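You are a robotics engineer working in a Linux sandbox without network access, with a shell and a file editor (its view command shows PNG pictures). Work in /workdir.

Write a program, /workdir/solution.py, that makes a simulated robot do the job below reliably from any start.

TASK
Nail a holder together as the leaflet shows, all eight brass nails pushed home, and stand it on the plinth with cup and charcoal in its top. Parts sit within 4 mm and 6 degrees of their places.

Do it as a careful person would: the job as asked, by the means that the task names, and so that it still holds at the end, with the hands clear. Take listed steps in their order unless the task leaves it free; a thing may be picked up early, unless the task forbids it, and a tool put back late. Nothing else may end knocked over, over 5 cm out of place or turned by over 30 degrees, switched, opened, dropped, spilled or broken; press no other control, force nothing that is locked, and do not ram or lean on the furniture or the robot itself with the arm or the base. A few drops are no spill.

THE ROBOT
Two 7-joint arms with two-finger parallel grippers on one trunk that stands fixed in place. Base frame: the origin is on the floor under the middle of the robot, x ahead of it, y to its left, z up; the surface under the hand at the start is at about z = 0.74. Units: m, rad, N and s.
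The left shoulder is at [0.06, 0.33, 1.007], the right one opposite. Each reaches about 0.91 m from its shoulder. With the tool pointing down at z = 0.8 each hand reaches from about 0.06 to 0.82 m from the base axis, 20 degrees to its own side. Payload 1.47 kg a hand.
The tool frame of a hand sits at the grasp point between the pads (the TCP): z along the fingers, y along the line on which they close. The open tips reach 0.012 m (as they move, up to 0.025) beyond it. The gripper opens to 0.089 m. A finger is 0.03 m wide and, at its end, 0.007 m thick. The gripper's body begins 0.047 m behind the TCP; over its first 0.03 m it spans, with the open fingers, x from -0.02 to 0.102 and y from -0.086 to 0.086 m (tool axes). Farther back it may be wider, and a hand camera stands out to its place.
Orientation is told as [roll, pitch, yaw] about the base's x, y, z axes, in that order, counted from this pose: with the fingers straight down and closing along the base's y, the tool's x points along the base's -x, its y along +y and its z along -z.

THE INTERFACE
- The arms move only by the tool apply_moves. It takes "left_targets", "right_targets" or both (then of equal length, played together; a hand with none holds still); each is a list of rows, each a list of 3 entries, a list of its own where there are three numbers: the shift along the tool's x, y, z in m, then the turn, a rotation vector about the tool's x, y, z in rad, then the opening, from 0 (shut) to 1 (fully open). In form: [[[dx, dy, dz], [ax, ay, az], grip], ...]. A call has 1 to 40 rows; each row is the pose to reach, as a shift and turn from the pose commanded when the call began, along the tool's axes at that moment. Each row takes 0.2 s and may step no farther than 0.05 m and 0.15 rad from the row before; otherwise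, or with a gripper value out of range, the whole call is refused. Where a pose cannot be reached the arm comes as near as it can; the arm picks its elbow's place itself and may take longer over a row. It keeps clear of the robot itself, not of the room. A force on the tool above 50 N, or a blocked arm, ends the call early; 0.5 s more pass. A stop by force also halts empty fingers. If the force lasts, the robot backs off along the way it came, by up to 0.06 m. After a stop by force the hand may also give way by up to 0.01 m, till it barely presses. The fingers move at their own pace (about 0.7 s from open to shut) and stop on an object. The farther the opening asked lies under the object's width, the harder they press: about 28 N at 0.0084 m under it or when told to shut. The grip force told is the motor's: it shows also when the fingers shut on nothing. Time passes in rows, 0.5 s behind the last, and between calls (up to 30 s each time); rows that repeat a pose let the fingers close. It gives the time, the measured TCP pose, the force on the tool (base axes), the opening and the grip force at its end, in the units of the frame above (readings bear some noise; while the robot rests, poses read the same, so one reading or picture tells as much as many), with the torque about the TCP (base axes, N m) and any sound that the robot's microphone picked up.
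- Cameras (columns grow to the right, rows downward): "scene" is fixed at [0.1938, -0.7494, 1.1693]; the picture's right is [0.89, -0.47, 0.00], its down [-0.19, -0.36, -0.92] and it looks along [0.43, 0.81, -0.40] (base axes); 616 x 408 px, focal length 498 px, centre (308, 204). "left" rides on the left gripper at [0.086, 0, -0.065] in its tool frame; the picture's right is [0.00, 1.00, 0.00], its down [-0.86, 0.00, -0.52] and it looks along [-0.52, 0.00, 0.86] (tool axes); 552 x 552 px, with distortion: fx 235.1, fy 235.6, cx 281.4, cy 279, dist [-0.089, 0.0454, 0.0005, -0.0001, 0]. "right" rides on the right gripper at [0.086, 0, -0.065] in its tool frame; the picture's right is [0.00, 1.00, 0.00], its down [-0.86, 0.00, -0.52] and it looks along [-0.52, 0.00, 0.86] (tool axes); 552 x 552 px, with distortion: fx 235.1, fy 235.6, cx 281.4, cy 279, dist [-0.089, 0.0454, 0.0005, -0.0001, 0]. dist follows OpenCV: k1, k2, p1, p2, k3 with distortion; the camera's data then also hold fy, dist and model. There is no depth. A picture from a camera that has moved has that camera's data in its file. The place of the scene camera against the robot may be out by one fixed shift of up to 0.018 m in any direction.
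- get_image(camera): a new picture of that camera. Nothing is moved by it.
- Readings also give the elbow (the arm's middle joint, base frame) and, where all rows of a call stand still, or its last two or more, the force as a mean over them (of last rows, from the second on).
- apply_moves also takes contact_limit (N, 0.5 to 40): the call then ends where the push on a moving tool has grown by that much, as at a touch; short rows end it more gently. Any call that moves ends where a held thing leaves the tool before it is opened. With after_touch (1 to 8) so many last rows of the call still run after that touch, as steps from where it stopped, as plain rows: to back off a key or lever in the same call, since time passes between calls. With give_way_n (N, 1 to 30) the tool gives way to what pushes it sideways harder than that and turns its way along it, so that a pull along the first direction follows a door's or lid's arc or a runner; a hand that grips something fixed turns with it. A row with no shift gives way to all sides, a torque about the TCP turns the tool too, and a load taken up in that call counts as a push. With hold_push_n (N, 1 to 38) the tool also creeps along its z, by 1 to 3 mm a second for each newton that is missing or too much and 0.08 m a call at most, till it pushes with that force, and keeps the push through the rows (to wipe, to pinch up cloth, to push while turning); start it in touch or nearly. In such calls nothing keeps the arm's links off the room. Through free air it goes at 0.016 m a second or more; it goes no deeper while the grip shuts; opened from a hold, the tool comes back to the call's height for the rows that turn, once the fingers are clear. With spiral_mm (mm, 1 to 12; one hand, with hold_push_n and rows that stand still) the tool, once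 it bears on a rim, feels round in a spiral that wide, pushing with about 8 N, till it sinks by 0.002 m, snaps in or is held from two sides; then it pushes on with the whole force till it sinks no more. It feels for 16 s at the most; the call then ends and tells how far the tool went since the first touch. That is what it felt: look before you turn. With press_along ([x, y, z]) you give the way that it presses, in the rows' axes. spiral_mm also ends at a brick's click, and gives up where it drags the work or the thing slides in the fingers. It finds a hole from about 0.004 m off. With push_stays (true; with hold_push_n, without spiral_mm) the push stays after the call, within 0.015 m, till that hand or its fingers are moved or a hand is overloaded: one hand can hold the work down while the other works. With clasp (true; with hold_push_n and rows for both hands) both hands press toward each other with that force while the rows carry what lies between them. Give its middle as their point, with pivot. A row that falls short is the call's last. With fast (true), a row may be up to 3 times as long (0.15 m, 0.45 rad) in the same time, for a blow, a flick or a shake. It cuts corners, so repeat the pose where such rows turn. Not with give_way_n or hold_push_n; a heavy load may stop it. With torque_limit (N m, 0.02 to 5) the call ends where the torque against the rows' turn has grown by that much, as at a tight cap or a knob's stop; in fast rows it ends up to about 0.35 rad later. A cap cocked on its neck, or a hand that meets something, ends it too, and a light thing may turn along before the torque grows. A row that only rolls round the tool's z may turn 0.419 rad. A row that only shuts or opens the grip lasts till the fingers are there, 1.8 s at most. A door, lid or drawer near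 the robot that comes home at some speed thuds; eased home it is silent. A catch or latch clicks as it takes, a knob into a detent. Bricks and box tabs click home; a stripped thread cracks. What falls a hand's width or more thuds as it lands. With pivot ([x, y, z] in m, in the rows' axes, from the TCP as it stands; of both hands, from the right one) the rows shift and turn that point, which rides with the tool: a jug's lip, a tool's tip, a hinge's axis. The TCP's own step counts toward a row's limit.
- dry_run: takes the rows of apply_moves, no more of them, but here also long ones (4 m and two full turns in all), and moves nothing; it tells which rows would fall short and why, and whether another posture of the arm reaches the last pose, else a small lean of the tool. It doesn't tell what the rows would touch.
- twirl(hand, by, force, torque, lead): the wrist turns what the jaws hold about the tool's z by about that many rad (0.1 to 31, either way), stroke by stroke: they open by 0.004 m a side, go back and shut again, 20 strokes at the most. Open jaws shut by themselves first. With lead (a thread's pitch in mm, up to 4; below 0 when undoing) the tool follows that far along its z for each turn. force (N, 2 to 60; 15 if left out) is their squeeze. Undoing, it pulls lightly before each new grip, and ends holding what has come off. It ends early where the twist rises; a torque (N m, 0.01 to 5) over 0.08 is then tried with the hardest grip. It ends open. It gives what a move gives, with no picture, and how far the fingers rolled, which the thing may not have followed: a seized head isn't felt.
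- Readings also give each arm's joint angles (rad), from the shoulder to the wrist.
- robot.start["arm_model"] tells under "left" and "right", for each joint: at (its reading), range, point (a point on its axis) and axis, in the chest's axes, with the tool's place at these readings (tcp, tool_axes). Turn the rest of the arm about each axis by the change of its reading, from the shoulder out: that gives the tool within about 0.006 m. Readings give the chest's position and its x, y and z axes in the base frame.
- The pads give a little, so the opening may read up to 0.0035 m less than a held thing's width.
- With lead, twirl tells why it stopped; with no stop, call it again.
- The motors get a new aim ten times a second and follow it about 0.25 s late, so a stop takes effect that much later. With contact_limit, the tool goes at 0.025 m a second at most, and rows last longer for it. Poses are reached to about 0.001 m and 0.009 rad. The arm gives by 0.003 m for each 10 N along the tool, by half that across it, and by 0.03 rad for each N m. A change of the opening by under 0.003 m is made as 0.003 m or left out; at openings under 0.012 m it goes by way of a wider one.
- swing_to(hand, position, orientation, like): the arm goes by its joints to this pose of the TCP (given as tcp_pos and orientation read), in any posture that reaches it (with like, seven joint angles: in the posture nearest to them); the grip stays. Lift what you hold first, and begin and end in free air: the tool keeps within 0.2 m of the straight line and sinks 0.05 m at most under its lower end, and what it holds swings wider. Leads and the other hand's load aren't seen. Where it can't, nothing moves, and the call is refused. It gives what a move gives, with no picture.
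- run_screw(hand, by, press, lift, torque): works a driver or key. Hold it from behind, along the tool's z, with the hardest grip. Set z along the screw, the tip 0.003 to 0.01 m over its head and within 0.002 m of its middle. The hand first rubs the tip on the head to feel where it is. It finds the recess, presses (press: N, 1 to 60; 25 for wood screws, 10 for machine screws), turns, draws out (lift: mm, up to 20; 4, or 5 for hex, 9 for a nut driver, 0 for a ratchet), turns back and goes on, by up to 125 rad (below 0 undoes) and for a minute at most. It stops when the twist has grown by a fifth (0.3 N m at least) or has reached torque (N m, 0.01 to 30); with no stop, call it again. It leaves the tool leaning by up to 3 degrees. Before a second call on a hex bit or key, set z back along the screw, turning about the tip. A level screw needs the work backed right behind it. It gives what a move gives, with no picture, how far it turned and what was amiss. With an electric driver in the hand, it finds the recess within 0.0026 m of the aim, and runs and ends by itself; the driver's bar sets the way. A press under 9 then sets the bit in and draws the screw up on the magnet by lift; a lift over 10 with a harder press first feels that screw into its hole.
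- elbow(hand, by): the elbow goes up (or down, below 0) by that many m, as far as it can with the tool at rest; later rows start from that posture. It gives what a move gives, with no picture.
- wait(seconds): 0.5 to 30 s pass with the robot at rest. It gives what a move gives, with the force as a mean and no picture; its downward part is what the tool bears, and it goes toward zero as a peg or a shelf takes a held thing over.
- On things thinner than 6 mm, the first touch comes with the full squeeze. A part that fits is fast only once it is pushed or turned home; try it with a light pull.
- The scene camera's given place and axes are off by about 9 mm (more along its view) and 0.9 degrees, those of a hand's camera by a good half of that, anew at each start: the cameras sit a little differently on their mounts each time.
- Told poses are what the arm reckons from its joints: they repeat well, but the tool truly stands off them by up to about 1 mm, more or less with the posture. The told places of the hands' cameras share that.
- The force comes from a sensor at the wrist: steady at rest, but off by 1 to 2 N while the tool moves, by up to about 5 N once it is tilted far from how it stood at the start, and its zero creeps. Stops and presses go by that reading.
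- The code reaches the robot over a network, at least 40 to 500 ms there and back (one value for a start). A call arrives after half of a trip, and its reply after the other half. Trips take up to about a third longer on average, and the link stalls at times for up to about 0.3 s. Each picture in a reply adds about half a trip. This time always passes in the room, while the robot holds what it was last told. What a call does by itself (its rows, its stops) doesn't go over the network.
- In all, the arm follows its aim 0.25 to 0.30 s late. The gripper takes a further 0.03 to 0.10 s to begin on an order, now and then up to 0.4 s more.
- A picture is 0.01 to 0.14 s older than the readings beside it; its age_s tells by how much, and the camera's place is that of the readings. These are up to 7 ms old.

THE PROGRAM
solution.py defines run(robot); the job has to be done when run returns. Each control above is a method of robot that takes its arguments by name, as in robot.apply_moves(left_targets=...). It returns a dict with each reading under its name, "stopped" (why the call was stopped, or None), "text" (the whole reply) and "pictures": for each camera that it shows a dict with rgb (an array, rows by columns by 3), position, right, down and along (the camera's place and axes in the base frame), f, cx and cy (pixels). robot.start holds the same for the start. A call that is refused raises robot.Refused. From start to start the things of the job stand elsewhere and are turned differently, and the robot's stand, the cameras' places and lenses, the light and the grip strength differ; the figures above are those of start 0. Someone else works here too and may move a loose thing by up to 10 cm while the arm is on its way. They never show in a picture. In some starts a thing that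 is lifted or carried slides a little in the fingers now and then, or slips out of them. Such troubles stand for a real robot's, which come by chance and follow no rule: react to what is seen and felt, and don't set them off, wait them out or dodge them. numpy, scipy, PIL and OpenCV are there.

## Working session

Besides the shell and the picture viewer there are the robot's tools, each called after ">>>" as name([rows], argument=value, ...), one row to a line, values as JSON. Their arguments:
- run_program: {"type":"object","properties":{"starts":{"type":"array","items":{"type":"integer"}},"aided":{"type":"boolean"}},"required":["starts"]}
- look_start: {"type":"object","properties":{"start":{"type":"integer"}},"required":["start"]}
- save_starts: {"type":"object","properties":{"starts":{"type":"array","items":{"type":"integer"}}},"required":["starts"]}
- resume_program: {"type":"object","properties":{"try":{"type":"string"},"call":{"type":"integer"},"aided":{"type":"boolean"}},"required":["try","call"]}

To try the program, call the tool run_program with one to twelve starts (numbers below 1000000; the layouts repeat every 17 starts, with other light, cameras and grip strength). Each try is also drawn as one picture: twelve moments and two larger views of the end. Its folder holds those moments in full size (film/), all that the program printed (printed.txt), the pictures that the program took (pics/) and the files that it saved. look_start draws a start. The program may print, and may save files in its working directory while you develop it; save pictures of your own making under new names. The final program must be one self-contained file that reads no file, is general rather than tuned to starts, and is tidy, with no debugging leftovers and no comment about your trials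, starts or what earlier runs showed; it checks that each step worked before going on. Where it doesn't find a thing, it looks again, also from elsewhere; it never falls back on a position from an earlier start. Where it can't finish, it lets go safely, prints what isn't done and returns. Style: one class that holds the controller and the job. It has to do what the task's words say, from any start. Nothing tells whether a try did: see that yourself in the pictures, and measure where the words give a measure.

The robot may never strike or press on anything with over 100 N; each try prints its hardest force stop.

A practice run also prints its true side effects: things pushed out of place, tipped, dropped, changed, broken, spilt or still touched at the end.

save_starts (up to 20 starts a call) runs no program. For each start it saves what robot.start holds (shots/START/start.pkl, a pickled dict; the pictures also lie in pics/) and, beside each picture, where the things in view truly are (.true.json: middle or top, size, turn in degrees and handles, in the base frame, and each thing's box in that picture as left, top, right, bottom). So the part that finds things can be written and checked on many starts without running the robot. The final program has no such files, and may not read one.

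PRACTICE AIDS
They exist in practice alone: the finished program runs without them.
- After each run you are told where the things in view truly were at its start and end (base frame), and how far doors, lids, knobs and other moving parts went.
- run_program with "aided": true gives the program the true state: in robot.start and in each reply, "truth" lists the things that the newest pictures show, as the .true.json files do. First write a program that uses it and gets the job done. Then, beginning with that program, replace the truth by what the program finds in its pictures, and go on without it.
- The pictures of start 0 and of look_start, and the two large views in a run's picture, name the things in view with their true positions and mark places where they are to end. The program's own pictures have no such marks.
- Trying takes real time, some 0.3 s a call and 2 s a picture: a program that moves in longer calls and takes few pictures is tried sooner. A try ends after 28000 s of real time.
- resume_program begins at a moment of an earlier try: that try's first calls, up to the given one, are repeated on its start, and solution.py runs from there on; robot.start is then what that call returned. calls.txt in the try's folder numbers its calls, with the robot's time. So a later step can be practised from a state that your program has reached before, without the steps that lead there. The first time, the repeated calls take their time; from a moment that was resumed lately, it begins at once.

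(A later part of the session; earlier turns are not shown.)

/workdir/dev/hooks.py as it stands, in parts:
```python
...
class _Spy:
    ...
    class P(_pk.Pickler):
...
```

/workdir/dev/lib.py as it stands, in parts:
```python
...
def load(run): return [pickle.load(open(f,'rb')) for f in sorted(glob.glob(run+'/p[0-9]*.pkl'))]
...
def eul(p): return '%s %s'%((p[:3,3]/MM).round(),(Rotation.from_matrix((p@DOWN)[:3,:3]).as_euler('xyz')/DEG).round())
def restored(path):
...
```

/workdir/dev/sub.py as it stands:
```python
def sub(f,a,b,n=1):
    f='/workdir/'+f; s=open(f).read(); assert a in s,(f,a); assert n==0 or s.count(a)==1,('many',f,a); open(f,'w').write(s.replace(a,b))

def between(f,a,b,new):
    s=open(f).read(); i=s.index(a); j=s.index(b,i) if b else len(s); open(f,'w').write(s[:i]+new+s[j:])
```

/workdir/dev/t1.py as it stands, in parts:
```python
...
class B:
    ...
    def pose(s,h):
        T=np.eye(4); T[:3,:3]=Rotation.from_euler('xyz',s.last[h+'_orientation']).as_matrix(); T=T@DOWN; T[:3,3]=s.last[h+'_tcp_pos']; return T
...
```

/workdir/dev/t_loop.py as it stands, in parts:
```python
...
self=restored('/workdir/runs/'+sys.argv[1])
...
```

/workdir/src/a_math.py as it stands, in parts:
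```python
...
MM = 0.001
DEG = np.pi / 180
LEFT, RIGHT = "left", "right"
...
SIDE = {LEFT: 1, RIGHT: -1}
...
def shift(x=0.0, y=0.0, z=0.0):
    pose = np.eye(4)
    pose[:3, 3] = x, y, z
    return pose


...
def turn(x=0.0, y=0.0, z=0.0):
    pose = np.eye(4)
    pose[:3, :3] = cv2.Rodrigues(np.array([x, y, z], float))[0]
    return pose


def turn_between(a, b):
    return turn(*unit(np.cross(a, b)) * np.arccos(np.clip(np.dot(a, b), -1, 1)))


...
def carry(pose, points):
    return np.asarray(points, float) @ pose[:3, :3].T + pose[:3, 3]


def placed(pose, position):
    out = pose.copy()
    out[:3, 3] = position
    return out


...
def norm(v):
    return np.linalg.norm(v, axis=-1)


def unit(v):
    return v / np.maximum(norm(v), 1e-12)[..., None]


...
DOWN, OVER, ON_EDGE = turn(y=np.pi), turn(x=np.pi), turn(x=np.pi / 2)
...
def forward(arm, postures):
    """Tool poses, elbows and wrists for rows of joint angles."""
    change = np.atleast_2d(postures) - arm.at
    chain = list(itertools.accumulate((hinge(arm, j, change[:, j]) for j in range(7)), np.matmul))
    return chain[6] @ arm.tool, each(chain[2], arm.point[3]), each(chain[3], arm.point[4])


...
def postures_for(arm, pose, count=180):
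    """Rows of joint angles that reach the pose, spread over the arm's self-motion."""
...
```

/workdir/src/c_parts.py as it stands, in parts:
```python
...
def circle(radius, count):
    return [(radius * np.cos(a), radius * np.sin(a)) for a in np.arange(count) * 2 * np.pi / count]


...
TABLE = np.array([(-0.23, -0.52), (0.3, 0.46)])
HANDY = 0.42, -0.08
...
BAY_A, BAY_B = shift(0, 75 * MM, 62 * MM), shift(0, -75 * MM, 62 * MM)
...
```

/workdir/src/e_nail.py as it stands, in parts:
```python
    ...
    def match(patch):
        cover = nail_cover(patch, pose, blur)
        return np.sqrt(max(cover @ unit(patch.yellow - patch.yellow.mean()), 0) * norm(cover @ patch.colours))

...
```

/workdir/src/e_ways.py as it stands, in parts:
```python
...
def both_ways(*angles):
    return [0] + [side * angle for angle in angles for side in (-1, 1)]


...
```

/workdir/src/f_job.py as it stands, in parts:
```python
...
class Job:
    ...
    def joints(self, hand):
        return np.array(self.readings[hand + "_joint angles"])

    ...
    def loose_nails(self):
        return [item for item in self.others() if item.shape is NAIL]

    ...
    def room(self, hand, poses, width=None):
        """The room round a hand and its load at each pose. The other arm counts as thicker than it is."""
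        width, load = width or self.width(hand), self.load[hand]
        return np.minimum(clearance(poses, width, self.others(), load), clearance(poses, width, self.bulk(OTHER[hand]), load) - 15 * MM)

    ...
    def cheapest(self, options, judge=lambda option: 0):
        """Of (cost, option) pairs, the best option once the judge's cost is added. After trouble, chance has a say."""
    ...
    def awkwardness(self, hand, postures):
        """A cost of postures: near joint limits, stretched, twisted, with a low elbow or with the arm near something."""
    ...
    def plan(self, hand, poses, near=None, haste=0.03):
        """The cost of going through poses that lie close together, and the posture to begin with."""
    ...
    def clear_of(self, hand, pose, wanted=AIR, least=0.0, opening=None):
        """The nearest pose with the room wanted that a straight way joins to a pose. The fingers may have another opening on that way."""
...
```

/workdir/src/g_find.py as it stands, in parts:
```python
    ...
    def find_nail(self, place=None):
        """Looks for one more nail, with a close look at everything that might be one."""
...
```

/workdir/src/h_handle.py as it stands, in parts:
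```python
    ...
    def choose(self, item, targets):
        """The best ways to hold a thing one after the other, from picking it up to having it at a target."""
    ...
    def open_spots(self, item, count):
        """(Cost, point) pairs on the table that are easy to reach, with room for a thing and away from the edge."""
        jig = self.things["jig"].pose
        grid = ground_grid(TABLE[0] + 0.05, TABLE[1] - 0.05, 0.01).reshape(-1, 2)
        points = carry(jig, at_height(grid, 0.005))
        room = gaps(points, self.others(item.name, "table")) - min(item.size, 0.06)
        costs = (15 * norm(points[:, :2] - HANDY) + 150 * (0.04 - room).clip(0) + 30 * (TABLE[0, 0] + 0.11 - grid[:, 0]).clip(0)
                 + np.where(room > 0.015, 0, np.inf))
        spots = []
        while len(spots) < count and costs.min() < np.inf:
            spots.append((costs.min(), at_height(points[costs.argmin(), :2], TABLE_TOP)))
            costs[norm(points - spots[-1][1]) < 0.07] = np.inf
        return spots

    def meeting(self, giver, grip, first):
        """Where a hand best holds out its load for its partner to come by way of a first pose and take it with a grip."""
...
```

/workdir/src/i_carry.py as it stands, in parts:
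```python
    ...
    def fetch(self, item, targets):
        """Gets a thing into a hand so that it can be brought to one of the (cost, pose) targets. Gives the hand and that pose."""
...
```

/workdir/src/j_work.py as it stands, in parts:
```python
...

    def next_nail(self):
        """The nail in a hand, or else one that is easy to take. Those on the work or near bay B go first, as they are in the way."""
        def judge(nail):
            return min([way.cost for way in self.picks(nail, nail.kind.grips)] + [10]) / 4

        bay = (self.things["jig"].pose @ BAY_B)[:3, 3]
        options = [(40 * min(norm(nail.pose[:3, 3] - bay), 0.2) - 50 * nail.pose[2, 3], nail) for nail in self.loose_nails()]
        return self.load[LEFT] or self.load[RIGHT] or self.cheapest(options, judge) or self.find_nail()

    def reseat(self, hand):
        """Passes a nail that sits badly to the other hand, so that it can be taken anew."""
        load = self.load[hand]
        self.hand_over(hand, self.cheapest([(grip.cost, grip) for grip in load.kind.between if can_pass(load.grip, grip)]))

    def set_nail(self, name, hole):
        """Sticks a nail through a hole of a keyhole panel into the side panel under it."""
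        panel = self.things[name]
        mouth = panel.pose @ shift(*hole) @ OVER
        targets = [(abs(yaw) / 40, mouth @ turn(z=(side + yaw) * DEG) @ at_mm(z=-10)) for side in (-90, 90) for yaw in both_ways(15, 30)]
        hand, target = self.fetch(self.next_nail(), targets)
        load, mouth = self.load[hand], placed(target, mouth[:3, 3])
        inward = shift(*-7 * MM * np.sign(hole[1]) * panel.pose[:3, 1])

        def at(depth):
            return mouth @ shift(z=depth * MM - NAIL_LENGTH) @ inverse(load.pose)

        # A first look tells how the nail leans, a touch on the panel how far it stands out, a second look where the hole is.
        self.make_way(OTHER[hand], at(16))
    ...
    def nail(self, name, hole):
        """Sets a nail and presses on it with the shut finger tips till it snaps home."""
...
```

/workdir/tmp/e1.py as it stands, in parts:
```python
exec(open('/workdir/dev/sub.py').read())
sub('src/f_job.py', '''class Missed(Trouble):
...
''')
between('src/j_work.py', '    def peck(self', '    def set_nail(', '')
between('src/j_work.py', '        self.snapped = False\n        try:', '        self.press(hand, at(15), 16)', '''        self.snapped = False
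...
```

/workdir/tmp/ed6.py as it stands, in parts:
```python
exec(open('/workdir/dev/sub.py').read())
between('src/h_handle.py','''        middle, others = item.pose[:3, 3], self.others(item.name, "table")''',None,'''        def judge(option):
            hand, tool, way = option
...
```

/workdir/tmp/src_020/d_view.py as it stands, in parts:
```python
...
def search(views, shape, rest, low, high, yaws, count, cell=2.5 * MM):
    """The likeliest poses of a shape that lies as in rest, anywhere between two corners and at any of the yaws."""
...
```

```bash
cd /workdir && cat > tmp/e.py <<'EOF'
exec(open('/workdir/dev/sub.py').read())
sub('src/h_handle.py','''        costs = (15 * norm(points[:, :2] - HANDY) + 150 * (0.04 - room).clip(0) + 30 * (TABLE[0, 0] + 0.11 - grid[:, 0]).clip(0)
                 + np.where(room > 0.015, 0, np.inf))''','''        far = np.max([norm(points[:, :2] - arm.point[0, :2]) for arm in self.arm.values()], 0)
        costs = (15 * norm(points[:, :2] - HANDY) + 150 * (0.04 - room).clip(0) + 30 * (TABLE[0, 0] + 0.11 - grid[:, 0]).clip(0)
                 + 100 * (far - 0.72).clip(0) + np.where(room > 0.015, 0, np.inf))''')
sub('src/h_handle.py','''on the table that are easy to reach, with room''','''on the table that both hands reach well, with room''')
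between('src/j_work.py','    def next_nail(self):','    def reseat(self, hand):','''    def next_nail(self, targets):
        """The nail in a hand, or else one that is easy to bring. Those on the work or near bay B go first, as they are in the way."""
        def judge(nail):
            chain = self.choose(nail, targets)
            return sum(way.cost for way in chain) / 4 if chain else 3.5

        bay = (self.things["jig"].pose @ BAY_B)[:2, 3]
        options = [(100 * min(norm(nail.pose[:2, 3] - bay), 0.15) - 50 * nail.pose[2, 3], nail) for nail in self.loose_nails()]
        return self.load[LEFT] or self.load[RIGHT] or self.cheapest(options, judge) or self.find_nail()

''')
sub('src/j_work.py','self.fetch(self.next_nail(), targets)','self.fetch(self.next_nail(targets), targets)')
EOF
python3 tmp/e.py; cat dev/sub.py; dev/L 029_start54 445 470 230
```

```text
def sub(f,a,b,n=1):
    f='/workdir/'+f; s=open(f).read(); assert a in s,(f,a); assert n==0 or s.count(a)==1,('many',f,a); open(f,'w').write(s.replace(a,b))

def between(f,a,b,new):
    s=open(f).read(); i=s.index(a); j=s.index(b,i) if b else len(s); open(f,'w').write(s[:i]+new+s[j:])
#445 813s swing r <[578.8 -360.6 928.1] [8.4 8.3 -136.3]> e [-0.1 0.3 -0.5] F [-0.3 0.2 0] w 88.7 0.1 q [0 0.1 -0.1 2.1 0 0.7 -0.8]
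#446 813s pic 61 r look<looks_at
#447 818s swing r <[587.6 -271 823.5] [0.1 -0 29.4]> e [-0.2 0.2 0.3] F [-0.3 0.1 0.3] w 88.7 0.1 q [0.5 0.4 -0.5 2 0.3 0.8 2.6]
#448 818s pic 62 r look<looks_at
#449 821s swing r <[590.8 -272 822.9] [0.2 0.1 119.1]> e [0.1 -0 -0.3] F [-0.1 0.2 -0.1] w 88.7 0 q [0.2 0.4 -0.1 2 0 0.8 1.2]
#450 821s pic 63 r look<looks_at
#451 824s swing r <[576.4 -271.5 818.5] [4.5 11.3 -150.2]> e [0.2 -0.2 0.4] F [-0.1 0.3 0.1] w 88.7 0 q [0 0.3 0.1 2.2 -0 0.4 -0.4]
#452 825s move r <[576.9 -271.4 813] [4.5 11.3 -150.3]> e [0.7 -0.1 -0.1] F [-0.3 0.2 0.3] w 88.7 0.1
#453 825s pic 64 r look<looks_at
#454 826s move r <[576.4 -271.5 818.1] [4.5 11.3 -150.3]> e [0.2 -0.2 -0] F [-0.2 0.2 0] w 88.7 0
#455 829s swing r <[584.8 -261.6 847.5] [0 -0.2 -60.6]> e [-0.3 0.4 0.4] F [-0.3 0 0.2] w 88.7 0 q [0 0.3 0.1 2 -0.1 0.8 -1.9]
#456 829s pic 65 r look<looks_at
#456 829s fallen nail 0.275 [589.677 -270.149 744.5] 0.8957 <[590 -271.5 744.5] [-107.4 90 0]>
#456 829s fetch nail 3 right 3.9 g18 left 0.0 g1
#457 842s swing r <[448.4 -225.6 805.7] [5.1 -0.1 -114.5]> e [-0.5 -0.2 -0.7] F [-0.2 0.2 0] w 88.7 0.2 q [0.2 0 0.1 2.5 -0.1 0.5 -0.8]
#458 842s pic 66 r take<fetch
#458 842s refit nail 3 0.9611 <[460.2 -205.7 744.5] [-111.8 89.9 134.5]> by [0.2515 -0.0194 -0.0044] [0.0403 0.0391 0.7403] True
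#459 844s move r <[449.4 -225.3 805.7] [5.1 -0.1 -113.8]> e [-0.1 0.3 -0.7] F [-0.8 0 0.4] w 7.2 0
#460 847s move r <[449.8 -225.1 766.2] [5.1 -0.1 -113.9]> e [0.3 0.5 3.3] F [-0.4 0.2 -0.1] w 7.2 0 stopped in row 9 (right hand): CONTACT
#461 848s move r <[449.8 -225.1 766.1] [5.1 -0.1 -113.9]> e [0.3 0.5 -0.1] F [-0.3 0.3 0.1] w 2 24.4
#462 851s move r <[449.2 -225.2 805.8] [5.1 -0.1 -113.8]> e [-0.3 0.4 -0.6] F [-0.2 0 0.1] w 2 24.2
#463 855s swing r <[442.2 -186.1 878.6] [-14.4 12.8 -109.4]> e [-0.3 0.2 -0.2] F [-0.5 0.3 0.2] w 2 23.8 q [0.2 -0 0 2.3 0.4 1 -1.3]
#464 857s swing r <[493.1 -188.7 781.4] [-2.1 40.9 -95.5]> e [30.2 -81.1 -44.9] F [-1 0.6 0.3] w 2 24 q [-0.9 0.5 0.9 2.4 0.6 0.5 -2.1] stops so far: 1, the hardest at 63 N stopped (right hand): the force on the tool passed its li
#465 859s wait r <[493 -188.9 781.5] [-2.1 40.8 -95.5]> e [0 0 0] F [-0.7 0.4 0.5] w 2 23.8 stops so far: 1, the hardest at 63 N
#465 859s TROUBLE the right arm was stopped on its way 
#465 859s === STATE 465 trouble
#466 862s move r <[492.8 -189 812.6] [-2.1 40.8 -95.5]> e [-0.2 -0.1 1.1] F [-0.6 0.2 0.5] w 2 23.9 stops so far: 1, the hardest at 63 N
#467 864s swing r <[420 -300 960.4] [-0.1 0.2 -89.9]> e [0 0 0.4] F [-0.2 0.3 0.4] w 2 23.8 q [-0.1 -0.4 0.2 2.4 0.1 1.1 -1.6] stops so far: 1, the hardest at 63 N
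#467 864s fetch nail 3 right 0.0 g18 left 0.0 g0
#468 871s swing r <[476.3 -107.6 799.6] [20.9 43 -50.4]> e [0.3 0.1 0.1] F [-0.8 0.2 0.4] w 2 23.8 q [-0.6 0.5 0.9 2.3 0.7 0.7 -2.6] stops so far: 1, the hardest at 63 N
#469 875s swing l <[343 -47 865.8] [45.9 11.7 -151.3]> e [0.1 0.5 -0.4] F [-0.4 -0.3 -0.3] w 15.9 0.1 q [0.6 0.1 0.4 2.8 0.2 -0.6 1.2] stops so far: 1, the hardest at 63 N
#470 876s move l <[362.2 -70.2 839] [45.9 11.7 -151.3]> e [0.6 -0.1 0.1] F [-0.2 -0.6 0] w 15.9 0.1 stops so far: 1, the hardest at 63 N
```

```bash
cd /workdir && ls runs/029_start54 | grep -v "^p[0-9]\|state"; sed -n 462,468p runs/029_start54/calls.txt | cut -c1-400; cat > tmp/t.py <<'EOF'
exec(open('/workdir/dev/lib.py').read())
self=restored('/workdir/runs/029_start54/state0465.pkl')
q1=self.joints(RIGHT); print(q1)
pose=shift(.4422,-.1861,.8786); pose[:3,:3]=Rotation.from_euler('xyz',np.array([-14.4,12.8,-109.4])*DEG).as_matrix(); pose=pose@DOWN
Q=postures_for(self.arm[RIGHT],pose,2000); q0=Q[norm(Q-[0.2,0,0,2.3,0.4,1,-1.3]).argmin()]; print(q0)
for t in np.arange(0,2.6,0.15):
    q=q0+t*(q1-q0); P=forward(self.arm[RIGHT],q)[0]
    print(round(t,2),eul(P[0]),q.round(2),(self.room(RIGHT,P)/MM).round(),self.awkwardness(RIGHT,q[None]).round(1))
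for k,t in self.things.items(): print(k,(t.pose[:3,3]/MM).round())
EOF
python3 tmp/t.py
```

```text
calls.txt
film
film.png
log.txt
pics
printed.txt
solution.py
462 850.7 s apply_moves
463 854.9 s swing_to
464 857.0 s swing_to
465 858.6 s wait
466 861.6 s apply_moves
467 864.4 s swing_to
468 871.1 s swing_to
[-0.855  0.525  0.941  2.365  0.651  0.501 -2.063]
[-0.21152317 -0.00427942  0.42146221  2.31995995  0.39158758  0.9684884  -1.29721169]
0.0 [ 442. -186.  879.] [ -14.   13. -109.] [-0.21 -0.    0.42  2.32  0.39  0.97 -1.3 ] [81.] [0.1]
0.15 [ 450. -187.  854.] [ -15.   16. -107.] [-0.31  0.08  0.5   2.33  0.43  0.9  -1.41] [73.] [0.1]
0.3 [ 456. -188.  832.] [ -15.   20. -105.] [-0.4   0.15  0.58  2.33  0.47  0.83 -1.53] [51.] [0.2]
0.45 [ 462. -188.  813.] [ -14.   25. -103.] [-0.5   0.23  0.66  2.34  0.51  0.76 -1.64] [32.] [0.2]
0.6 [ 469. -188.  799.] [ -12.   29. -102.] [-0.6   0.31  0.73  2.35  0.55  0.69 -1.76] [17.] [0.2]
0.75 [ 477. -187.  788.] [  -9.   34. -100.] [-0.69  0.39  0.81  2.35  0.59  0.62 -1.87] [7.] [0.3]
0.9 [ 486. -188.  783.] [ -5.  38. -97.] [-0.79  0.47  0.89  2.36  0.63  0.55 -1.99] [2.] [0.3]
1.05 [ 496. -189.  782.] [ -0.  42. -95.] [-0.89  0.55  0.97  2.37  0.66  0.48 -2.1 ] [2.] [0.4]
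1.2 [ 509. -193.  785.] [  6.  46. -91.] [-0.98  0.63  1.04  2.37  0.7   0.41 -2.22] [6.] [0.5]
1.35 [ 523. -201.  794.] [ 14.  48. -87.] [-1.08  0.71  1.12  2.38  0.74  0.34 -2.33] [15.] [0.5]
1.5 [ 538. -212.  807.] [ 22.  50. -83.] [-1.18  0.79  1.2   2.39  0.78  0.27 -2.45] [28.] [0.6]
1.65 [ 554. -228.  824.] [ 32.  50. -79.] [-1.27  0.87  1.28  2.39  0.82  0.2  -2.56] [45.] [0.7]
1.8 [ 569. -250.  844.] [ 41.  50. -75.] [-1.37  0.95  1.36  2.4   0.86  0.13 -2.68] [46.] [0.9]
1.95 [ 582. -278.  868.] [ 49.  48. -72.] [-1.47  1.03  1.43  2.41  0.9   0.06 -2.79] [64.] [1.5]
2.1 [ 592. -311.  893.] [ 57.  46. -70.] [-1.56  1.11  1.51  2.41  0.94 -0.01 -2.91] [81.] [2.4]
2.25 [ 597. -350.  921.] [ 64.  43. -70.] [-1.66  1.19  1.59  2.42  0.98 -0.08 -3.02] [81.] [inf]
2.4 [ 597. -393.  950.] [ 70.  40. -72.] [-1.76  1.27  1.67  2.43  1.01 -0.15 -3.14] [81.] [inf]
2.55 [ 589. -440.  979.] [ 75.  36. -74.] [-1.85  1.35  1.75  2.43  1.05 -0.22 -3.25] [81.] [inf]
table [  0.   0. 740.]
jig [633.  71. 740.]
borders [633.  71. 740.]
leaflet [748.  87. 743.]
plinth [ 662. -139.  740.]
nail block [ 511. -220.  739.]
cup [ 668. -342.  739.]
charcoal [ 574. -337.  747.]
rack [643. 354. 740.]
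slotted block [492. 329. 740.]
nail 1 [ 455. -179.  745.]
trough [632.  -4. 801.]
keyhole panel 2 [634.  -5. 834.]
fallen nail 9 [ 590. -272.  745.]
```

```bash
cd /workdir && grep -c "\. swing" runs/02[3-9]*/log.txt | awk -F: '{s+=$2; n++} END {print s, n}'; grep -H "swing.*stopped" runs/02[0-9]*/log.txt | cut -c1-330
```

```text
6652 49
runs/020_start0/log.txt:#257 624s   . swing l <[536.6 256.8 1000.8] [-1 3.4 175.1]> e [38.7 25.6 -48.2] F [-0.8 -2 3.9] w 68 0.1 q [0.1 -0 0.1 2 -0 1.1 0.1] stopped (left hand): the held thing left the tool; the commanded pose is now the measured one
runs/020_start5/log.txt:#339 775s   . swing l <[591.6 143.8 1026.8] [-5.7 8 132]> e [12.1 -83.4 39.5] F [2 2.5 0.3] w 0 22.6 q [-0.1 0.2 0.5 1.7 -0.1 1.1 -0.4] heard: thud stopped (left hand): the held thing left the tool; the commanded pose is now the measured one
runs/023_start30/log.txt:#69 143s   . swing l <[533.4 119.8 896.3] [1.9 8.2 135.1]> e [72.5 372.4 82.3] F [1.4 -3.1 -2] w 0 22.5 q [0.2 0.2 0.2 2.1 0.1 0.8 -0.4] stopped (left hand): the held thing left the tool; the commanded pose is now the measured one
runs/024_start18/log.txt:#261 551s   . swing r <[407.2 58 842.5] [51.6 -4.9 -6]> e [-13.1 74.5 -46.3] F [1.2 -1.2 -0.9] w 0 22.8 q [0.8 0.2 -0 2.4 1.9 0.6 2.2] heard: thud stopped (right hand): the held thing left the tool; the commanded pose is now the measured one
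runs/024_start18/log.txt:#493 1056s   . swing l <[405.8 46.3 817.7] [66.8 41.3 173.6]> e [-1 -0.6 0.9] F [2.2 -4.3 1.8] w 0 22.6 q [-0.1 0.3 0.4 2.6 1.9 1.1 -2.1] heard: thud stopped (left hand): the held thing left the tool; the commanded pose is now the measured one
runs/027_start25/log.txt:#197 376s   . swing l <[507.7 208.5 850.3] [-9.3 3 164.7]> e [95.9 140.9 39.3] F [0 1.8 -0.2] w 8.8 22.1 q [0.1 0.1 0.2 2.3 -0.3 0.7 0.3] stops so far: 1, the hardest at 155 N stopped (left hand): the force on the tool passed its limit at 155 N (the readings are from after the stop); the commanded pose i
runs/027_start25/log.txt:#214 421s   . swing l <[493.1 204.8 834.2] [9 -0.3 109.6]> e [77.1 138.9 23.4] F [1.4 49.4 5.1] w 8.8 22.1 q [0.2 0.2 0 2.2 0.1 0.9 -1] stops so far: 2, the hardest at 155 N stopped (left hand): the force on the tool passed its limit at 95 N (the readings are from after the stop); the commanded pose is n
runs/028_start31/log.txt:#34 89s   . swing l <[603.7 234.1 905.9] [-1 1.1 -136.9]> e [-29.5 101.1 -35] F [-1.3 -4.6 0.5] w 0 22.4 q [0.1 0.3 0.1 1.8 -0 1 1] stopped (left hand): the held thing left the tool; the commanded pose is now the measured one
runs/028_start31/log.txt:#673 1357s   . swing l <[466.5 -54.2 865.7] [51.8 11.3 164.9]> e [1.7 0.5 -4.7] F [0.6 0.6 1.6] w 0 22.4 q [-0.6 0.9 1.3 2.2 0.1 0.3 -0.1] heard: thud stopped (left hand): the held thing left the tool; the commanded pose is now the measured one
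runs/028_start32/log.txt:#261 499s   . swing r <[591.3 -187.3 859] [-21.7 -7.9 155.7]> e [40.7 0.4 2.4] F [0.4 -0.6 -0.6] w 0 21.3 q [-0 0.3 0.2 2 0.5 0.8 0.3] stopped (right hand): the held thing left the tool; the commanded pose is now the measured one
runs/028_start32/log.txt:#670 1262s   . swing l <[483 -26.3 869.6] [-32.7 -36.6 -37.3]> e [-1.5 -8.9 -1.8] F [1 1 0.6] w 0 22.3 q [0.4 0.2 0.1 2.2 1.4 0.6 1.7] stopped (left hand): the held thing left the tool; the commanded pose is now the measured one
runs/028_start33/log.txt:#372 679s   . swing l <[549.9 -12.6 881.9] [7.8 -11.6 -160.6]> e [-25.5 76.8 1] F [-0.2 0 -0.7] w 0 23 q [0.4 0.5 0.2 1.6 0.2 1.1 0.8] heard: thud stopped (left hand): the held thing left the tool; the commanded pose is now the measured one
runs/028_start36/log.txt:#481 1095s   . swing r <[423.9 -240 807.2] [0 -0.3 -90]> e [0.1 0.1 -0.1] F [0.8 0.8 -1.6] w 0 20.5 q [-0.1 -0 0.3 2.6 -0 0.6 -1.3] stopped (right hand): the held thing left the tool; the commanded pose is now the measured one
runs/028_start38/log.txt:#607 1295s   . swing r <[279.9 -289.4 805.1] [-14.1 27.6 -36.6]> e [-64.2 -0.2 -24.1] F [0.4 0.7 -0.4] w 0 22.5 q [-1.6 1.1 1.6 2.6 -0.8 1.5 -1.7] stopped (right hand): the held thing left the tool; the commanded pose is now the measured one
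runs/028_start41/log.txt:#536 1094s   . swing r <[475.8 -277.1 844.1] [-35.3 -25.9 147.2]> e [-8 12.7 2.8] F [0 -1.6 -1.2] w 0 20.1 q [-0.3 0.2 0.1 2.3 0.9 1 -0.1] heard: thud stopped (right hand): the held thing left the tool; the commanded pose is now the measured one
runs/029_start53/log.txt:#449 1037s   . swing r <[402 -93.3 798] [-4.8 -13.5 -108]> e [-34.2 193.6 -40.4] F [2.1 -4.4 0.1] w 0 22.8 q [0.6 0.3 0 2.2 -0.1 0.9 -0.5] stopped (right hand): the held thing left the tool; the commanded pose is now the measured one
runs/029_start54/log.txt:#464 857s   . swing r <[493.1 -188.7 781.4] [-2.1 40.9 -95.5]> e [30.2 -81.1 -44.9] F [-1 0.6 0.3] w 2 24 q [-0.9 0.5 0.9 2.4 0.6 0.5 -2.1] stops so far: 1, the hardest at 63 N stopped (right hand): the force on the tool passed its limit at 63 N (the readings are from after the stop); the commanded pose 
```

```bash
cd /workdir && grep -n "swing l" runs/029_start54/log.txt | awk -F'#' '{split($2,a," "); if (a[1]>400 && a[1]<470) print}' | cut -c1-200 | tail -4; grep -c refused runs/029*/log.txt
```

```text
656:#433 798s   . swing l <[420.7 169.6 960.2] [0 0.2 -179.9]> e [0.7 -0.4 0.2] F [-0.2 -0.7 -0.4] w 15.9 0 q [0.4 -0.2 -0 2.3 -0 1.1 0.4]
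660:#435 801s   . swing l <[420.3 299.8 960.4] [0.1 0.2 -179.9]> e [0.3 -0.2 0.4] F [-0.4 -0.3 -0.2] w 15.9 0.1 q [0.1 -0.4 -0 2.4 -0 1.1 0.1]
700:#469 875s   . swing l <[343 -47 865.8] [45.9 11.7 -151.3]> e [0.1 0.5 -0.4] F [-0.4 -0.3 -0.3] w 15.9 0.1 q [0.6 0.1 0.4 2.8 0.2 -0.6 1.2] stops so far: 1, the hardest at 63 N
runs/029_start43/log.txt:0
runs/029_start44/log.txt:0
runs/029_start45/log.txt:1
runs/029_start46/log.txt:4
runs/029_start47/log.txt:2
runs/029_start50/log.txt:0
runs/029_start53/log.txt:0
runs/029_start54/log.txt:1
runs/029_start56/log.txt:2
runs/029_start59/log.txt:2
runs/029_start63/log.txt:4
runs/029_start70/log.txt:2
```

```bash
cd /workdir && sed -i 's/; print(q0)/; q0[0]=0.2; q0[2]=0.01/' tmp/t.py && python3 tmp/t.py | head -19
```

```text
[-0.855  0.525  0.941  2.365  0.651  0.501 -2.063]
0.0 [ 442. -186.  879.] [ -14.   13. -109.] [ 0.2  -0.    0.01  2.32  0.39  0.97 -1.3 ] [81.] [0.]
0.15 [ 449. -191.  849.] [ -14.   15. -107.] [ 0.04  0.08  0.15  2.33  0.43  0.9  -1.41] [68.] [0.1]
0.3 [ 454. -194.  821.] [ -15.   18. -105.] [-0.12  0.15  0.29  2.33  0.47  0.83 -1.53] [40.] [0.1]
0.45 [ 458. -195.  799.] [ -14.   22. -103.] [-0.27  0.23  0.43  2.34  0.51  0.76 -1.64] [17.] [0.1]
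0.6 [ 463. -194.  782.] [ -13.   26. -102.] [-0.43  0.31  0.57  2.35  0.55  0.69 -1.76] [5.] [0.2]
0.75 [ 470. -191.  774.] [ -10.   32. -100.] [-0.59  0.39  0.71  2.35  0.59  0.62 -1.87] [-4.] [0.2]
0.9 [ 482. -189.  775.] [ -6.  37. -98.] [-0.75  0.47  0.85  2.36  0.63  0.55 -1.99] [-5.] [0.3]
1.05 [ 499. -189.  786.] [  0.  43. -94.] [-0.91  0.55  0.99  2.37  0.66  0.48 -2.1 ] [7.] [0.4]
1.2 [ 520. -195.  808.] [  9.  47. -90.] [-1.07  0.63  1.13  2.37  0.7   0.41 -2.22] [28.] [0.5]
1.35 [ 544. -210.  839.] [ 21.  50. -83.] [-1.22  0.71  1.27  2.38  0.74  0.34 -2.33] [55.] [0.6]
1.5 [ 568. -235.  880.] [ 35.  51. -76.] [-1.38  0.79  1.41  2.39  0.78  0.27 -2.45] [75.] [0.8]
1.65 [ 588. -272.  930.] [ 50.  49. -70.] [-1.54  0.87  1.55  2.39  0.82  0.2  -2.56] [81.] [0.9]
1.8 [ 600. -321.  986.] [ 62.  45. -66.] [-1.7   0.95  1.69  2.4   0.86  0.13 -2.68] [81.] [1.2]
1.95 [ 599. -379. 1046.] [ 73.  40. -66.] [-1.86  1.03  1.83  2.41  0.9   0.06 -2.79] [81.] [1.9]
2.1 [ 582. -442. 1110.] [ 82.  33. -68.] [-2.02  1.11  1.97  2.41  0.94 -0.01 -2.91] [81.] [2.9]
2.25 [ 547. -507. 1174.] [ 90.  26. -74.] [-2.17  1.19  2.1   2.42  0.98 -0.08 -3.02] [81.] [inf]
2.4 [ 492. -566. 1237.] [ 97.  19. -81.] [-2.33  1.27  2.24  2.43  1.01 -0.15 -3.14] [81.] [inf]
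2.55 [ 419. -614. 1295.] [103.  12. -90.] [-2.49  1.35  2.38  2.43  1.05 -0.22 -3.25] [81.] [inf]
```

```bash
cd /workdir && cat > tmp/t2.py <<'EOF'
exec(open('/workdir/dev/lib.py').read())
self=restored('/workdir/runs/029_start54/state0465.pkl')
qs=self.joints(RIGHT)
def P(p,a):
    pose=shift(*np.array(p)*MM); pose[:3,:3]=Rotation.from_euler('xyz',np.array(a)*DEG).as_matrix(); return pose@DOWN
def near(pose,q):
    Q=postures_for(self.arm[RIGHT],pose,4000); return Q[norm(Q-q).argmin()]
self.variety=0
pose=P([449.2,-225.2,805.8],[5.1,-0.1,-113.8]); self.aim[RIGHT]=pose; self.readings['right_joint angles']=near(pose,[0.2,0,0.1,2.5,-0.1,0.5,-0.8])
load=self.load[RIGHT]; grip=load.kind.all_grips[1]
nr = grip.tool @ shift(z=-0.02 - 0.45 * load.size); far = nr @ shift(x=-0.075, z=-0.03)
m=self.meeting(RIGHT,grip,far); print(eul(m)); gate=self.clear_of(RIGHT,m); print(eul(gate))
c,q=self.plan(RIGHT,[gate,m,m@shift(z=-.07)]); print(q)
q0=np.array([0.2,0,0.01,2.32,.39,.97,-1.3])
for t in np.linspace(0,1,11):
    Pq=forward(self.arm[RIGHT],q0+t*(q-q0))[0]; print(eul(Pq[0]),(q0+t*(q-q0)).round(2),self.room(RIGHT,Pq)/MM)
EOF
python3 tmp/t2.py
```

```text
[ 463. -111.  839.] [ 21.  43. -75.]
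[ 463. -111.  839.] [ 21.  43. -75.]
[-0.35334402  0.11007081  0.65279084  2.49171649  1.46299856  0.61759379 -2.67998315]
[ 441. -186.  877.] [ -15.   13. -109.] [ 0.2   0.    0.01  2.32  0.39  0.97 -1.3 ] [81.]
[ 442. -170.  873.] [ -14.   18. -106.] [ 0.14  0.01  0.07  2.34  0.5   0.93 -1.44] [81.]
[ 443. -155.  869.] [ -13.   23. -103.] [ 0.09  0.02  0.14  2.35  0.6   0.9  -1.58] [81.]
[ 446. -143.  866.] [ -11.   28. -100.] [ 0.03  0.03  0.2   2.37  0.71  0.86 -1.71] [81.]
[ 448. -133.  862.] [ -8.  33. -97.] [-0.02  0.04  0.27  2.39  0.82  0.83 -1.85] [80.7952435]
[ 451. -124.  859.] [ -4.  36. -93.] [-0.08  0.06  0.33  2.41  0.93  0.79 -1.99] [76.65935063]
[ 454. -118.  856.] [  0.  39. -90.] [-0.13  0.07  0.4   2.42  1.03  0.76 -2.13] [71.0494087]
[ 457. -113.  853.] [  5.  41. -86.] [-0.19  0.08  0.46  2.44  1.14  0.72 -2.27] [68.67065046]
[ 460. -111.  849.] [ 10.  43. -82.] [-0.24  0.09  0.52  2.46  1.25  0.69 -2.4 ] [67.38452333]
[ 462. -110.  844.] [ 16.  43. -79.] [-0.3   0.1   0.59  2.47  1.36  0.65 -2.54] [64.1673921]
[ 463. -111.  839.] [ 21.  43. -75.] [-0.35  0.11  0.65  2.49  1.46  0.62 -2.68] [59.29519182]
```

```bash
cd /workdir && cat > dev/t_line.py <<'EOF'
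exec(open('/workdir/dev/lib.py').read())
import re
self=restored('/workdir/runs/029_start54/state0465.pkl')
num=lambda s:np.array(list(map(float,s.split())))
for run in sorted(glob.glob('/workdir/runs/0[123]*')):
    if not os.path.exists(run+'/log.txt'): continue
    last={}
    for l in open(run+'/log.txt'):
        m=re.match(r'#(\d+) \S+\s+\. (swing|move) (.) <\[(.*?)\] \[(.*?)\]> e \[(.*?)\]',l)
        if not m: continue
        h=LEFT if m[3]=='l' else RIGHT; q=re.search(r' q \[(.*?)\]',l)
        pose=shift(*num(m[4])*MM); pose[:3,:3]=Rotation.from_euler('xyz',num(m[5])*DEG).as_matrix(); pose=pose@DOWN
        q=num(q[1]) if q else None
        if q is not None and 'stopped' in l and h in last and norm(num(m[6]))>15:
            q0,kind=last[h]; tgt=pose[:3,3]-num(m[6])*MM
            T=np.linspace(1,12,500); P=forward(self.arm[h],q0+T[:,None]*(q-q0))[0][:,:3,3]; d=norm(P-tgt)
            print(run[-11:],m[1],kind,'left',round(norm(num(m[6]))),'miss',round(d.min()*1000),'t',round(T[d.argmin()],2),q0,q)
        last[h]=(q,'swing') if q is not None else (last.get(h,(None,))[0],'move')
EOF
python3 dev/t_line.py
```

```text
/013_start0 199 move left 166 miss 84 t 2.94 [ 0.8  0.7  0.1  1.5 -0.1  0.9 -2.4] [ 0.7  0.4 -0.   1.9  0.4  0.9 -2.3]
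/014_start0 33 swing left 159 miss 158 t 1.0 [ 0.6  0.2  0.1  1.9 -0.   1.1 -1.3] [ 0.6  0.2  0.1  1.9 -0.   1.1 -1.3]
014_start13 165 move left 34 miss 66 t 1.42 [0.6 0.4 0.  1.7 0.1 1.1 1.7] [ 0.5  0.5  0.1  1.7 -0.   0.9  1.9]
/014_start3 106 move left 51 miss 48 t 1.42 [ 1.  -0.  -0.7  2.5  1.3  0.6  0.7] [ 1.   0.  -0.6  2.4  1.4  0.6  0.7]
/014_start3 107 move left 77 miss 71 t 1.0 [ 1.   0.  -0.6  2.4  1.4  0.6  0.7] [ 1.   0.  -0.6  2.4  1.4  0.6  0.7]
/014_start7 180 move left 16 miss 16 t 1.71 [ 0.2 -0.3  0.   2.6  1.   1.2 -2.5] [ 0.2 -0.2  0.1  2.5  1.   1.2 -2.4]
/017_start2 32 move left 33 miss 22 t 1.48 [-0.5 -0.1  0.2  2.5 -0.   0.7  1.6] [-0.3 -0.1  0.1  2.3 -0.   0.9  1.1]
/020_start0 257 move left 67 miss 36 t 1.29 [-0.1  0.4  0.   2.  -0.   0.7 -0.2] [ 0.1 -0.   0.1  2.  -0.   1.1  0.1]
/020_start5 339 swing left 93 miss 19 t 1.97 [-0.2  0.2  0.8  1.6 -0.2  1.1 -1.3] [-0.1  0.2  0.5  1.7 -0.1  1.1 -0.4]
023_start30 69 swing left 388 miss 176 t 5.08 [ 0.1  0.1  0.2  2.2  0.   0.7 -0.3] [ 0.2  0.2  0.2  2.1  0.1  0.8 -0.4]
024_start18 261 move left 89 miss 81 t 9.93 [ 0.7  0.2 -0.2  2.2  1.2  0.7  2.7] [ 0.8  0.2 -0.   2.4  1.9  0.6  2.2]
027_start25 197 move left 175 miss 73 t 2.37 [ 0.   0.   0.1  2.2 -0.2  0.8  0.1] [ 0.1  0.1  0.2  2.3 -0.3  0.7  0.3]
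027_start25 214 move left 161 miss 151 t 1.75 [ 0.1  0.   0.   2.2  0.1  0.8 -0. ] [ 0.2  0.2  0.   2.2  0.1  0.9 -1. ]
028_start31 34 move left 111 miss 10 t 1.6 [ 0.   0.1 -0.   2.2 -0.1  0.8  1.6] [ 0.1  0.3  0.1  1.8 -0.   1.   1. ]
028_start32 261 move left 41 miss 43 t 1.0 [ 0.1  0.7  0.   1.5 -0.   1.   0.2] [-0.   0.3  0.2  2.   0.5  0.8  0.3]
028_start33 372 swing left 81 miss 56 t 1.35 [ 0.3  0.1  0.1  2.2  0.1  0.8 -0.9] [0.4 0.5 0.2 1.6 0.2 1.1 0.8]
028_start38 607 move left 69 miss 39 t 4.33 [-1.7  1.3  1.7  2.7 -1.   1.5 -1.9] [-1.6  1.1  1.6  2.6 -0.8  1.5 -1.7]
028_start41 536 swing left 15 miss 11 t 1.02 [ 0.3 -0.3  0.1  2.6  0.4  0.9 -0.9] [-0.3  0.2  0.1  2.3  0.9  1.  -0.1]
029_start53 449 move left 201 miss 55 t 2.17 [ 0.8  0.2  0.1  2.3 -0.   0.6 -1.4] [ 0.6  0.3  0.   2.2 -0.1  0.9 -0.5]
029_start54 464 swing left 97 miss 136 t 1.0 [ 0.2 -0.   0.   2.3  0.4  1.  -1.3] [-0.9  0.5  0.9  2.4  0.6  0.5 -2.1]
```

```bash
cd /workdir && cat > dev/t_dur.py <<'EOF'
import re,glob,numpy as np,os
np.set_printoptions(suppress=True,linewidth=200)
num=lambda s:np.array(list(map(float,s.split())))
D=[]
for run in sorted(glob.glob('/workdir/runs/02[789]*')):
    T={int(l.split()[0]):float(l.split()[1]) for l in open(run+'/calls.txt') if l[0].isdigit()}
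    prev=None
    for l in open(run+'/log.txt'):
        m=re.match(r'#(\d+) \S+\s+\. (swing) (.) <\[(.*?)\] \[(.*?)\]> e \[(.*?)\].* q \[(.*?)\]',l)
        if not m: continue
        n=int(m[1]); q=num(m[7])
        if prev and prev[0]==n-1 and prev[1]==m[3] and n in T and 'stopped' not in l: D.append((T[n]-T[n-1],abs(q-prev[2]),run[-11:],n,np.linalg.norm(num(m[4])-prev[3])))
        prev=(n,m[3],q,num(m[4]))
t=np.array([d[0] for d in D]); Q=np.array([d[1] for d in D]); S=np.array([d[4] for d in D])
import cv2
im=np.full((600,1200,3),255,np.uint8)
for a,b,s in zip(Q.max(1),t,S): cv2.circle(im,(int(a*100),600-int(b*50)),2,(0,0,int(min(255,s))),-1); cv2.circle(im,(600+int(s),600-int(b*50)),2,(0,0,int(min(255,a*80))),-1)
cv2.imwrite('/workdir/tmp/m.png',im); print(len(D))
EOF
python3 dev/t_dur.py; dev/L 027_start25 190 198 250
```

```text
1024
#190 362s swing l <[528 266.7 904.8] [-9.2 3.4 165.1]> e [-0.4 -0.1 -0.1] F [0.5 0 -0.1] w 9.2 21.4 q [0 0 0.1 2.2 -0.2 0.8 0.1]
#191 363s move l <[528.4 266.9 885.3] [-9.1 3.5 165.2]> e [-0 0.1 0.4] F [0.5 -0.3 -0.1] w 9.2 22.2
#192 363s pic 32 l set_nail<nail
#192 363s refit nail 3 0.7843 <[529.7 269.5 864.8] [-176.5 0.3 -104.8]> by [-0.847 -0.0243 -0.001] [-0.7552 -0 0] True
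#193 365s move l <[529 266.7 884.8] [-9.6 3.7 165.1]> e [-0.2 0.4 -0.1] F [0.6 0.2 0] w 9.2 21.4
#194 371s move l <[530.2 266.5 866.6] [-9.6 3.7 165.2]> e [-0.1 0.2 -0.4] F [0.5 0.2 0.1] w 9.2 21.2
#194 371s TROUBLE a nail doesn't stand out of the fingers 
#194 371s === STATE 194 trouble
#195 373s move l <[530.3 266.5 866.7] [-9.6 3.7 165.2]> e [-0 0.2 -0.3] F [0.4 0 -0.1] w 9.2 21.6
#195 373s aside nail 3 left 0 1
#196 375s move l <[530.3 266.5 866.7] [-9.6 3.7 165.2]> e [-0 0.2 -0.3] F [0.3 0.1 -0.1] w 9.2 22
#197 376s swing l <[507.7 208.5 850.3] [-9.3 3 164.7]> e [95.9 140.9 39.3] F [0 1.8 -0.2] w 8.8 22.1 q [0.1 0.1 0.2 2.3 -0.3 0.7 0.3] stops so far: 1, the hardest at 155 N stopped (left hand): the force on the tool passed its limit at 155 N (the read
#198 378s wait l <[508.2 208.3 850.7] [-9.2 3.1 164.8]> e [0 0 0] F [0.6 0.5 -0.3] w 8.8 21.9 stops so far: 1, the hardest at 155 N
#198 378s TROUBLE the left arm was stopped on its way 
#198 378s === STATE 198 trouble
```

View /workdir/tmp/m.png

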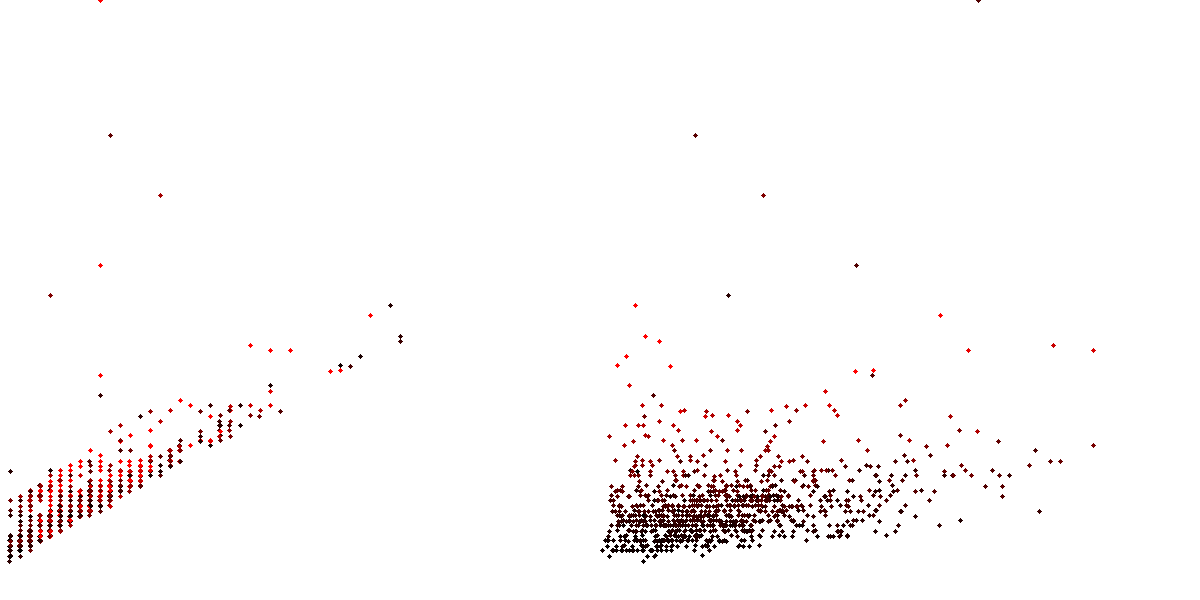

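```bash
cd /workdir && cat >> tmp/t2.py <<'EOF'
print(qs)
res=[]
relative = load.pose @ grip.tool
upright = turn_between(unit(relative[:3, 2] - [0, 0, 1]) * SIDE[RIGHT], [0, 1, 0]) @ shift(*-carry(relative, [0, 0, 0.02]))
for yaw, roll, pitch in itertools.product(both_ways(25), both_ways(25), range(0, 360, 30)):
    pose=placed(turn(z=yaw * DEG) @ turn(x=roll * DEG) @ turn(y=pitch * DEG) @ upright,(.4629,-.1076,.8263))
    Q=postures_for(self.arm[RIGHT],pose,720)
    if not len(Q): continue
    d=Q-q0; t=((qs-q0)@d.T/(d*d).sum(1)).clip(0,1); r=norm(q0+t[:,None]*d-qs); i=r.argmin(); res.append((r[i],t[i],eul(pose),Q[i].round(2),(q0+t[i]*d[i]-qs).round(2),self.plan(RIGHT,[pose])[1]))
for r in sorted(res,key=lambda r:r[0])[:4]: print(*r)
EOF
python3 tmp/t2.py | tail -5
```

```text
[-0.855  0.525  0.941  2.365  0.651  0.501 -2.063]
0.27173810185198255 0.702175091554833 [ 463. -108.  826.] [ 21.  43. -75.] [-1.08  0.67  1.42  2.57  0.83  0.09 -2.33] [ 0.16 -0.05  0.06  0.13  0.05 -0.15  0.04] [-1.16512537  0.91262969  1.24493008  2.59118421 -0.64905651  0.05641878 -1.18259574]
0.29654788467911597 0.8451761374352689 [ 463. -108.  826.] [ 21.  43. -50.] [-0.93  0.61  1.17  2.35  0.48  0.6  -2.36] [ 0.1  -0.01  0.05 -0.02 -0.18  0.16 -0.13] [-0.67006109  0.40800964  0.90350846  2.31257144  0.80158326  0.73381978 -2.57788855]
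0.3058446991573106 0.6205949726157859 [ 463. -108.  826.] [ 36.  67. -63.] [-1.24  1.17  1.32  2.54  0.83  0.19 -2.66] [ 0.16  0.2  -0.12  0.09  0.01 -0.01 -0.08] [-1.27471489  1.24824302  1.31479542  2.56639107  0.58005326  0.1383851  -2.47579396]
0.34180521615456294 0.637516293685331 [ 463. -108.  826.] [ -36.   67. -142.] [-1.23  1.15  1.35  2.53  1.07  0.17 -2.35] [ 0.14  0.21 -0.08  0.09  0.17 -0.04  0.09] [-0.0725775   0.31634224  0.14743452  2.48631672  1.73961661  1.11848032 -2.54385702]
```

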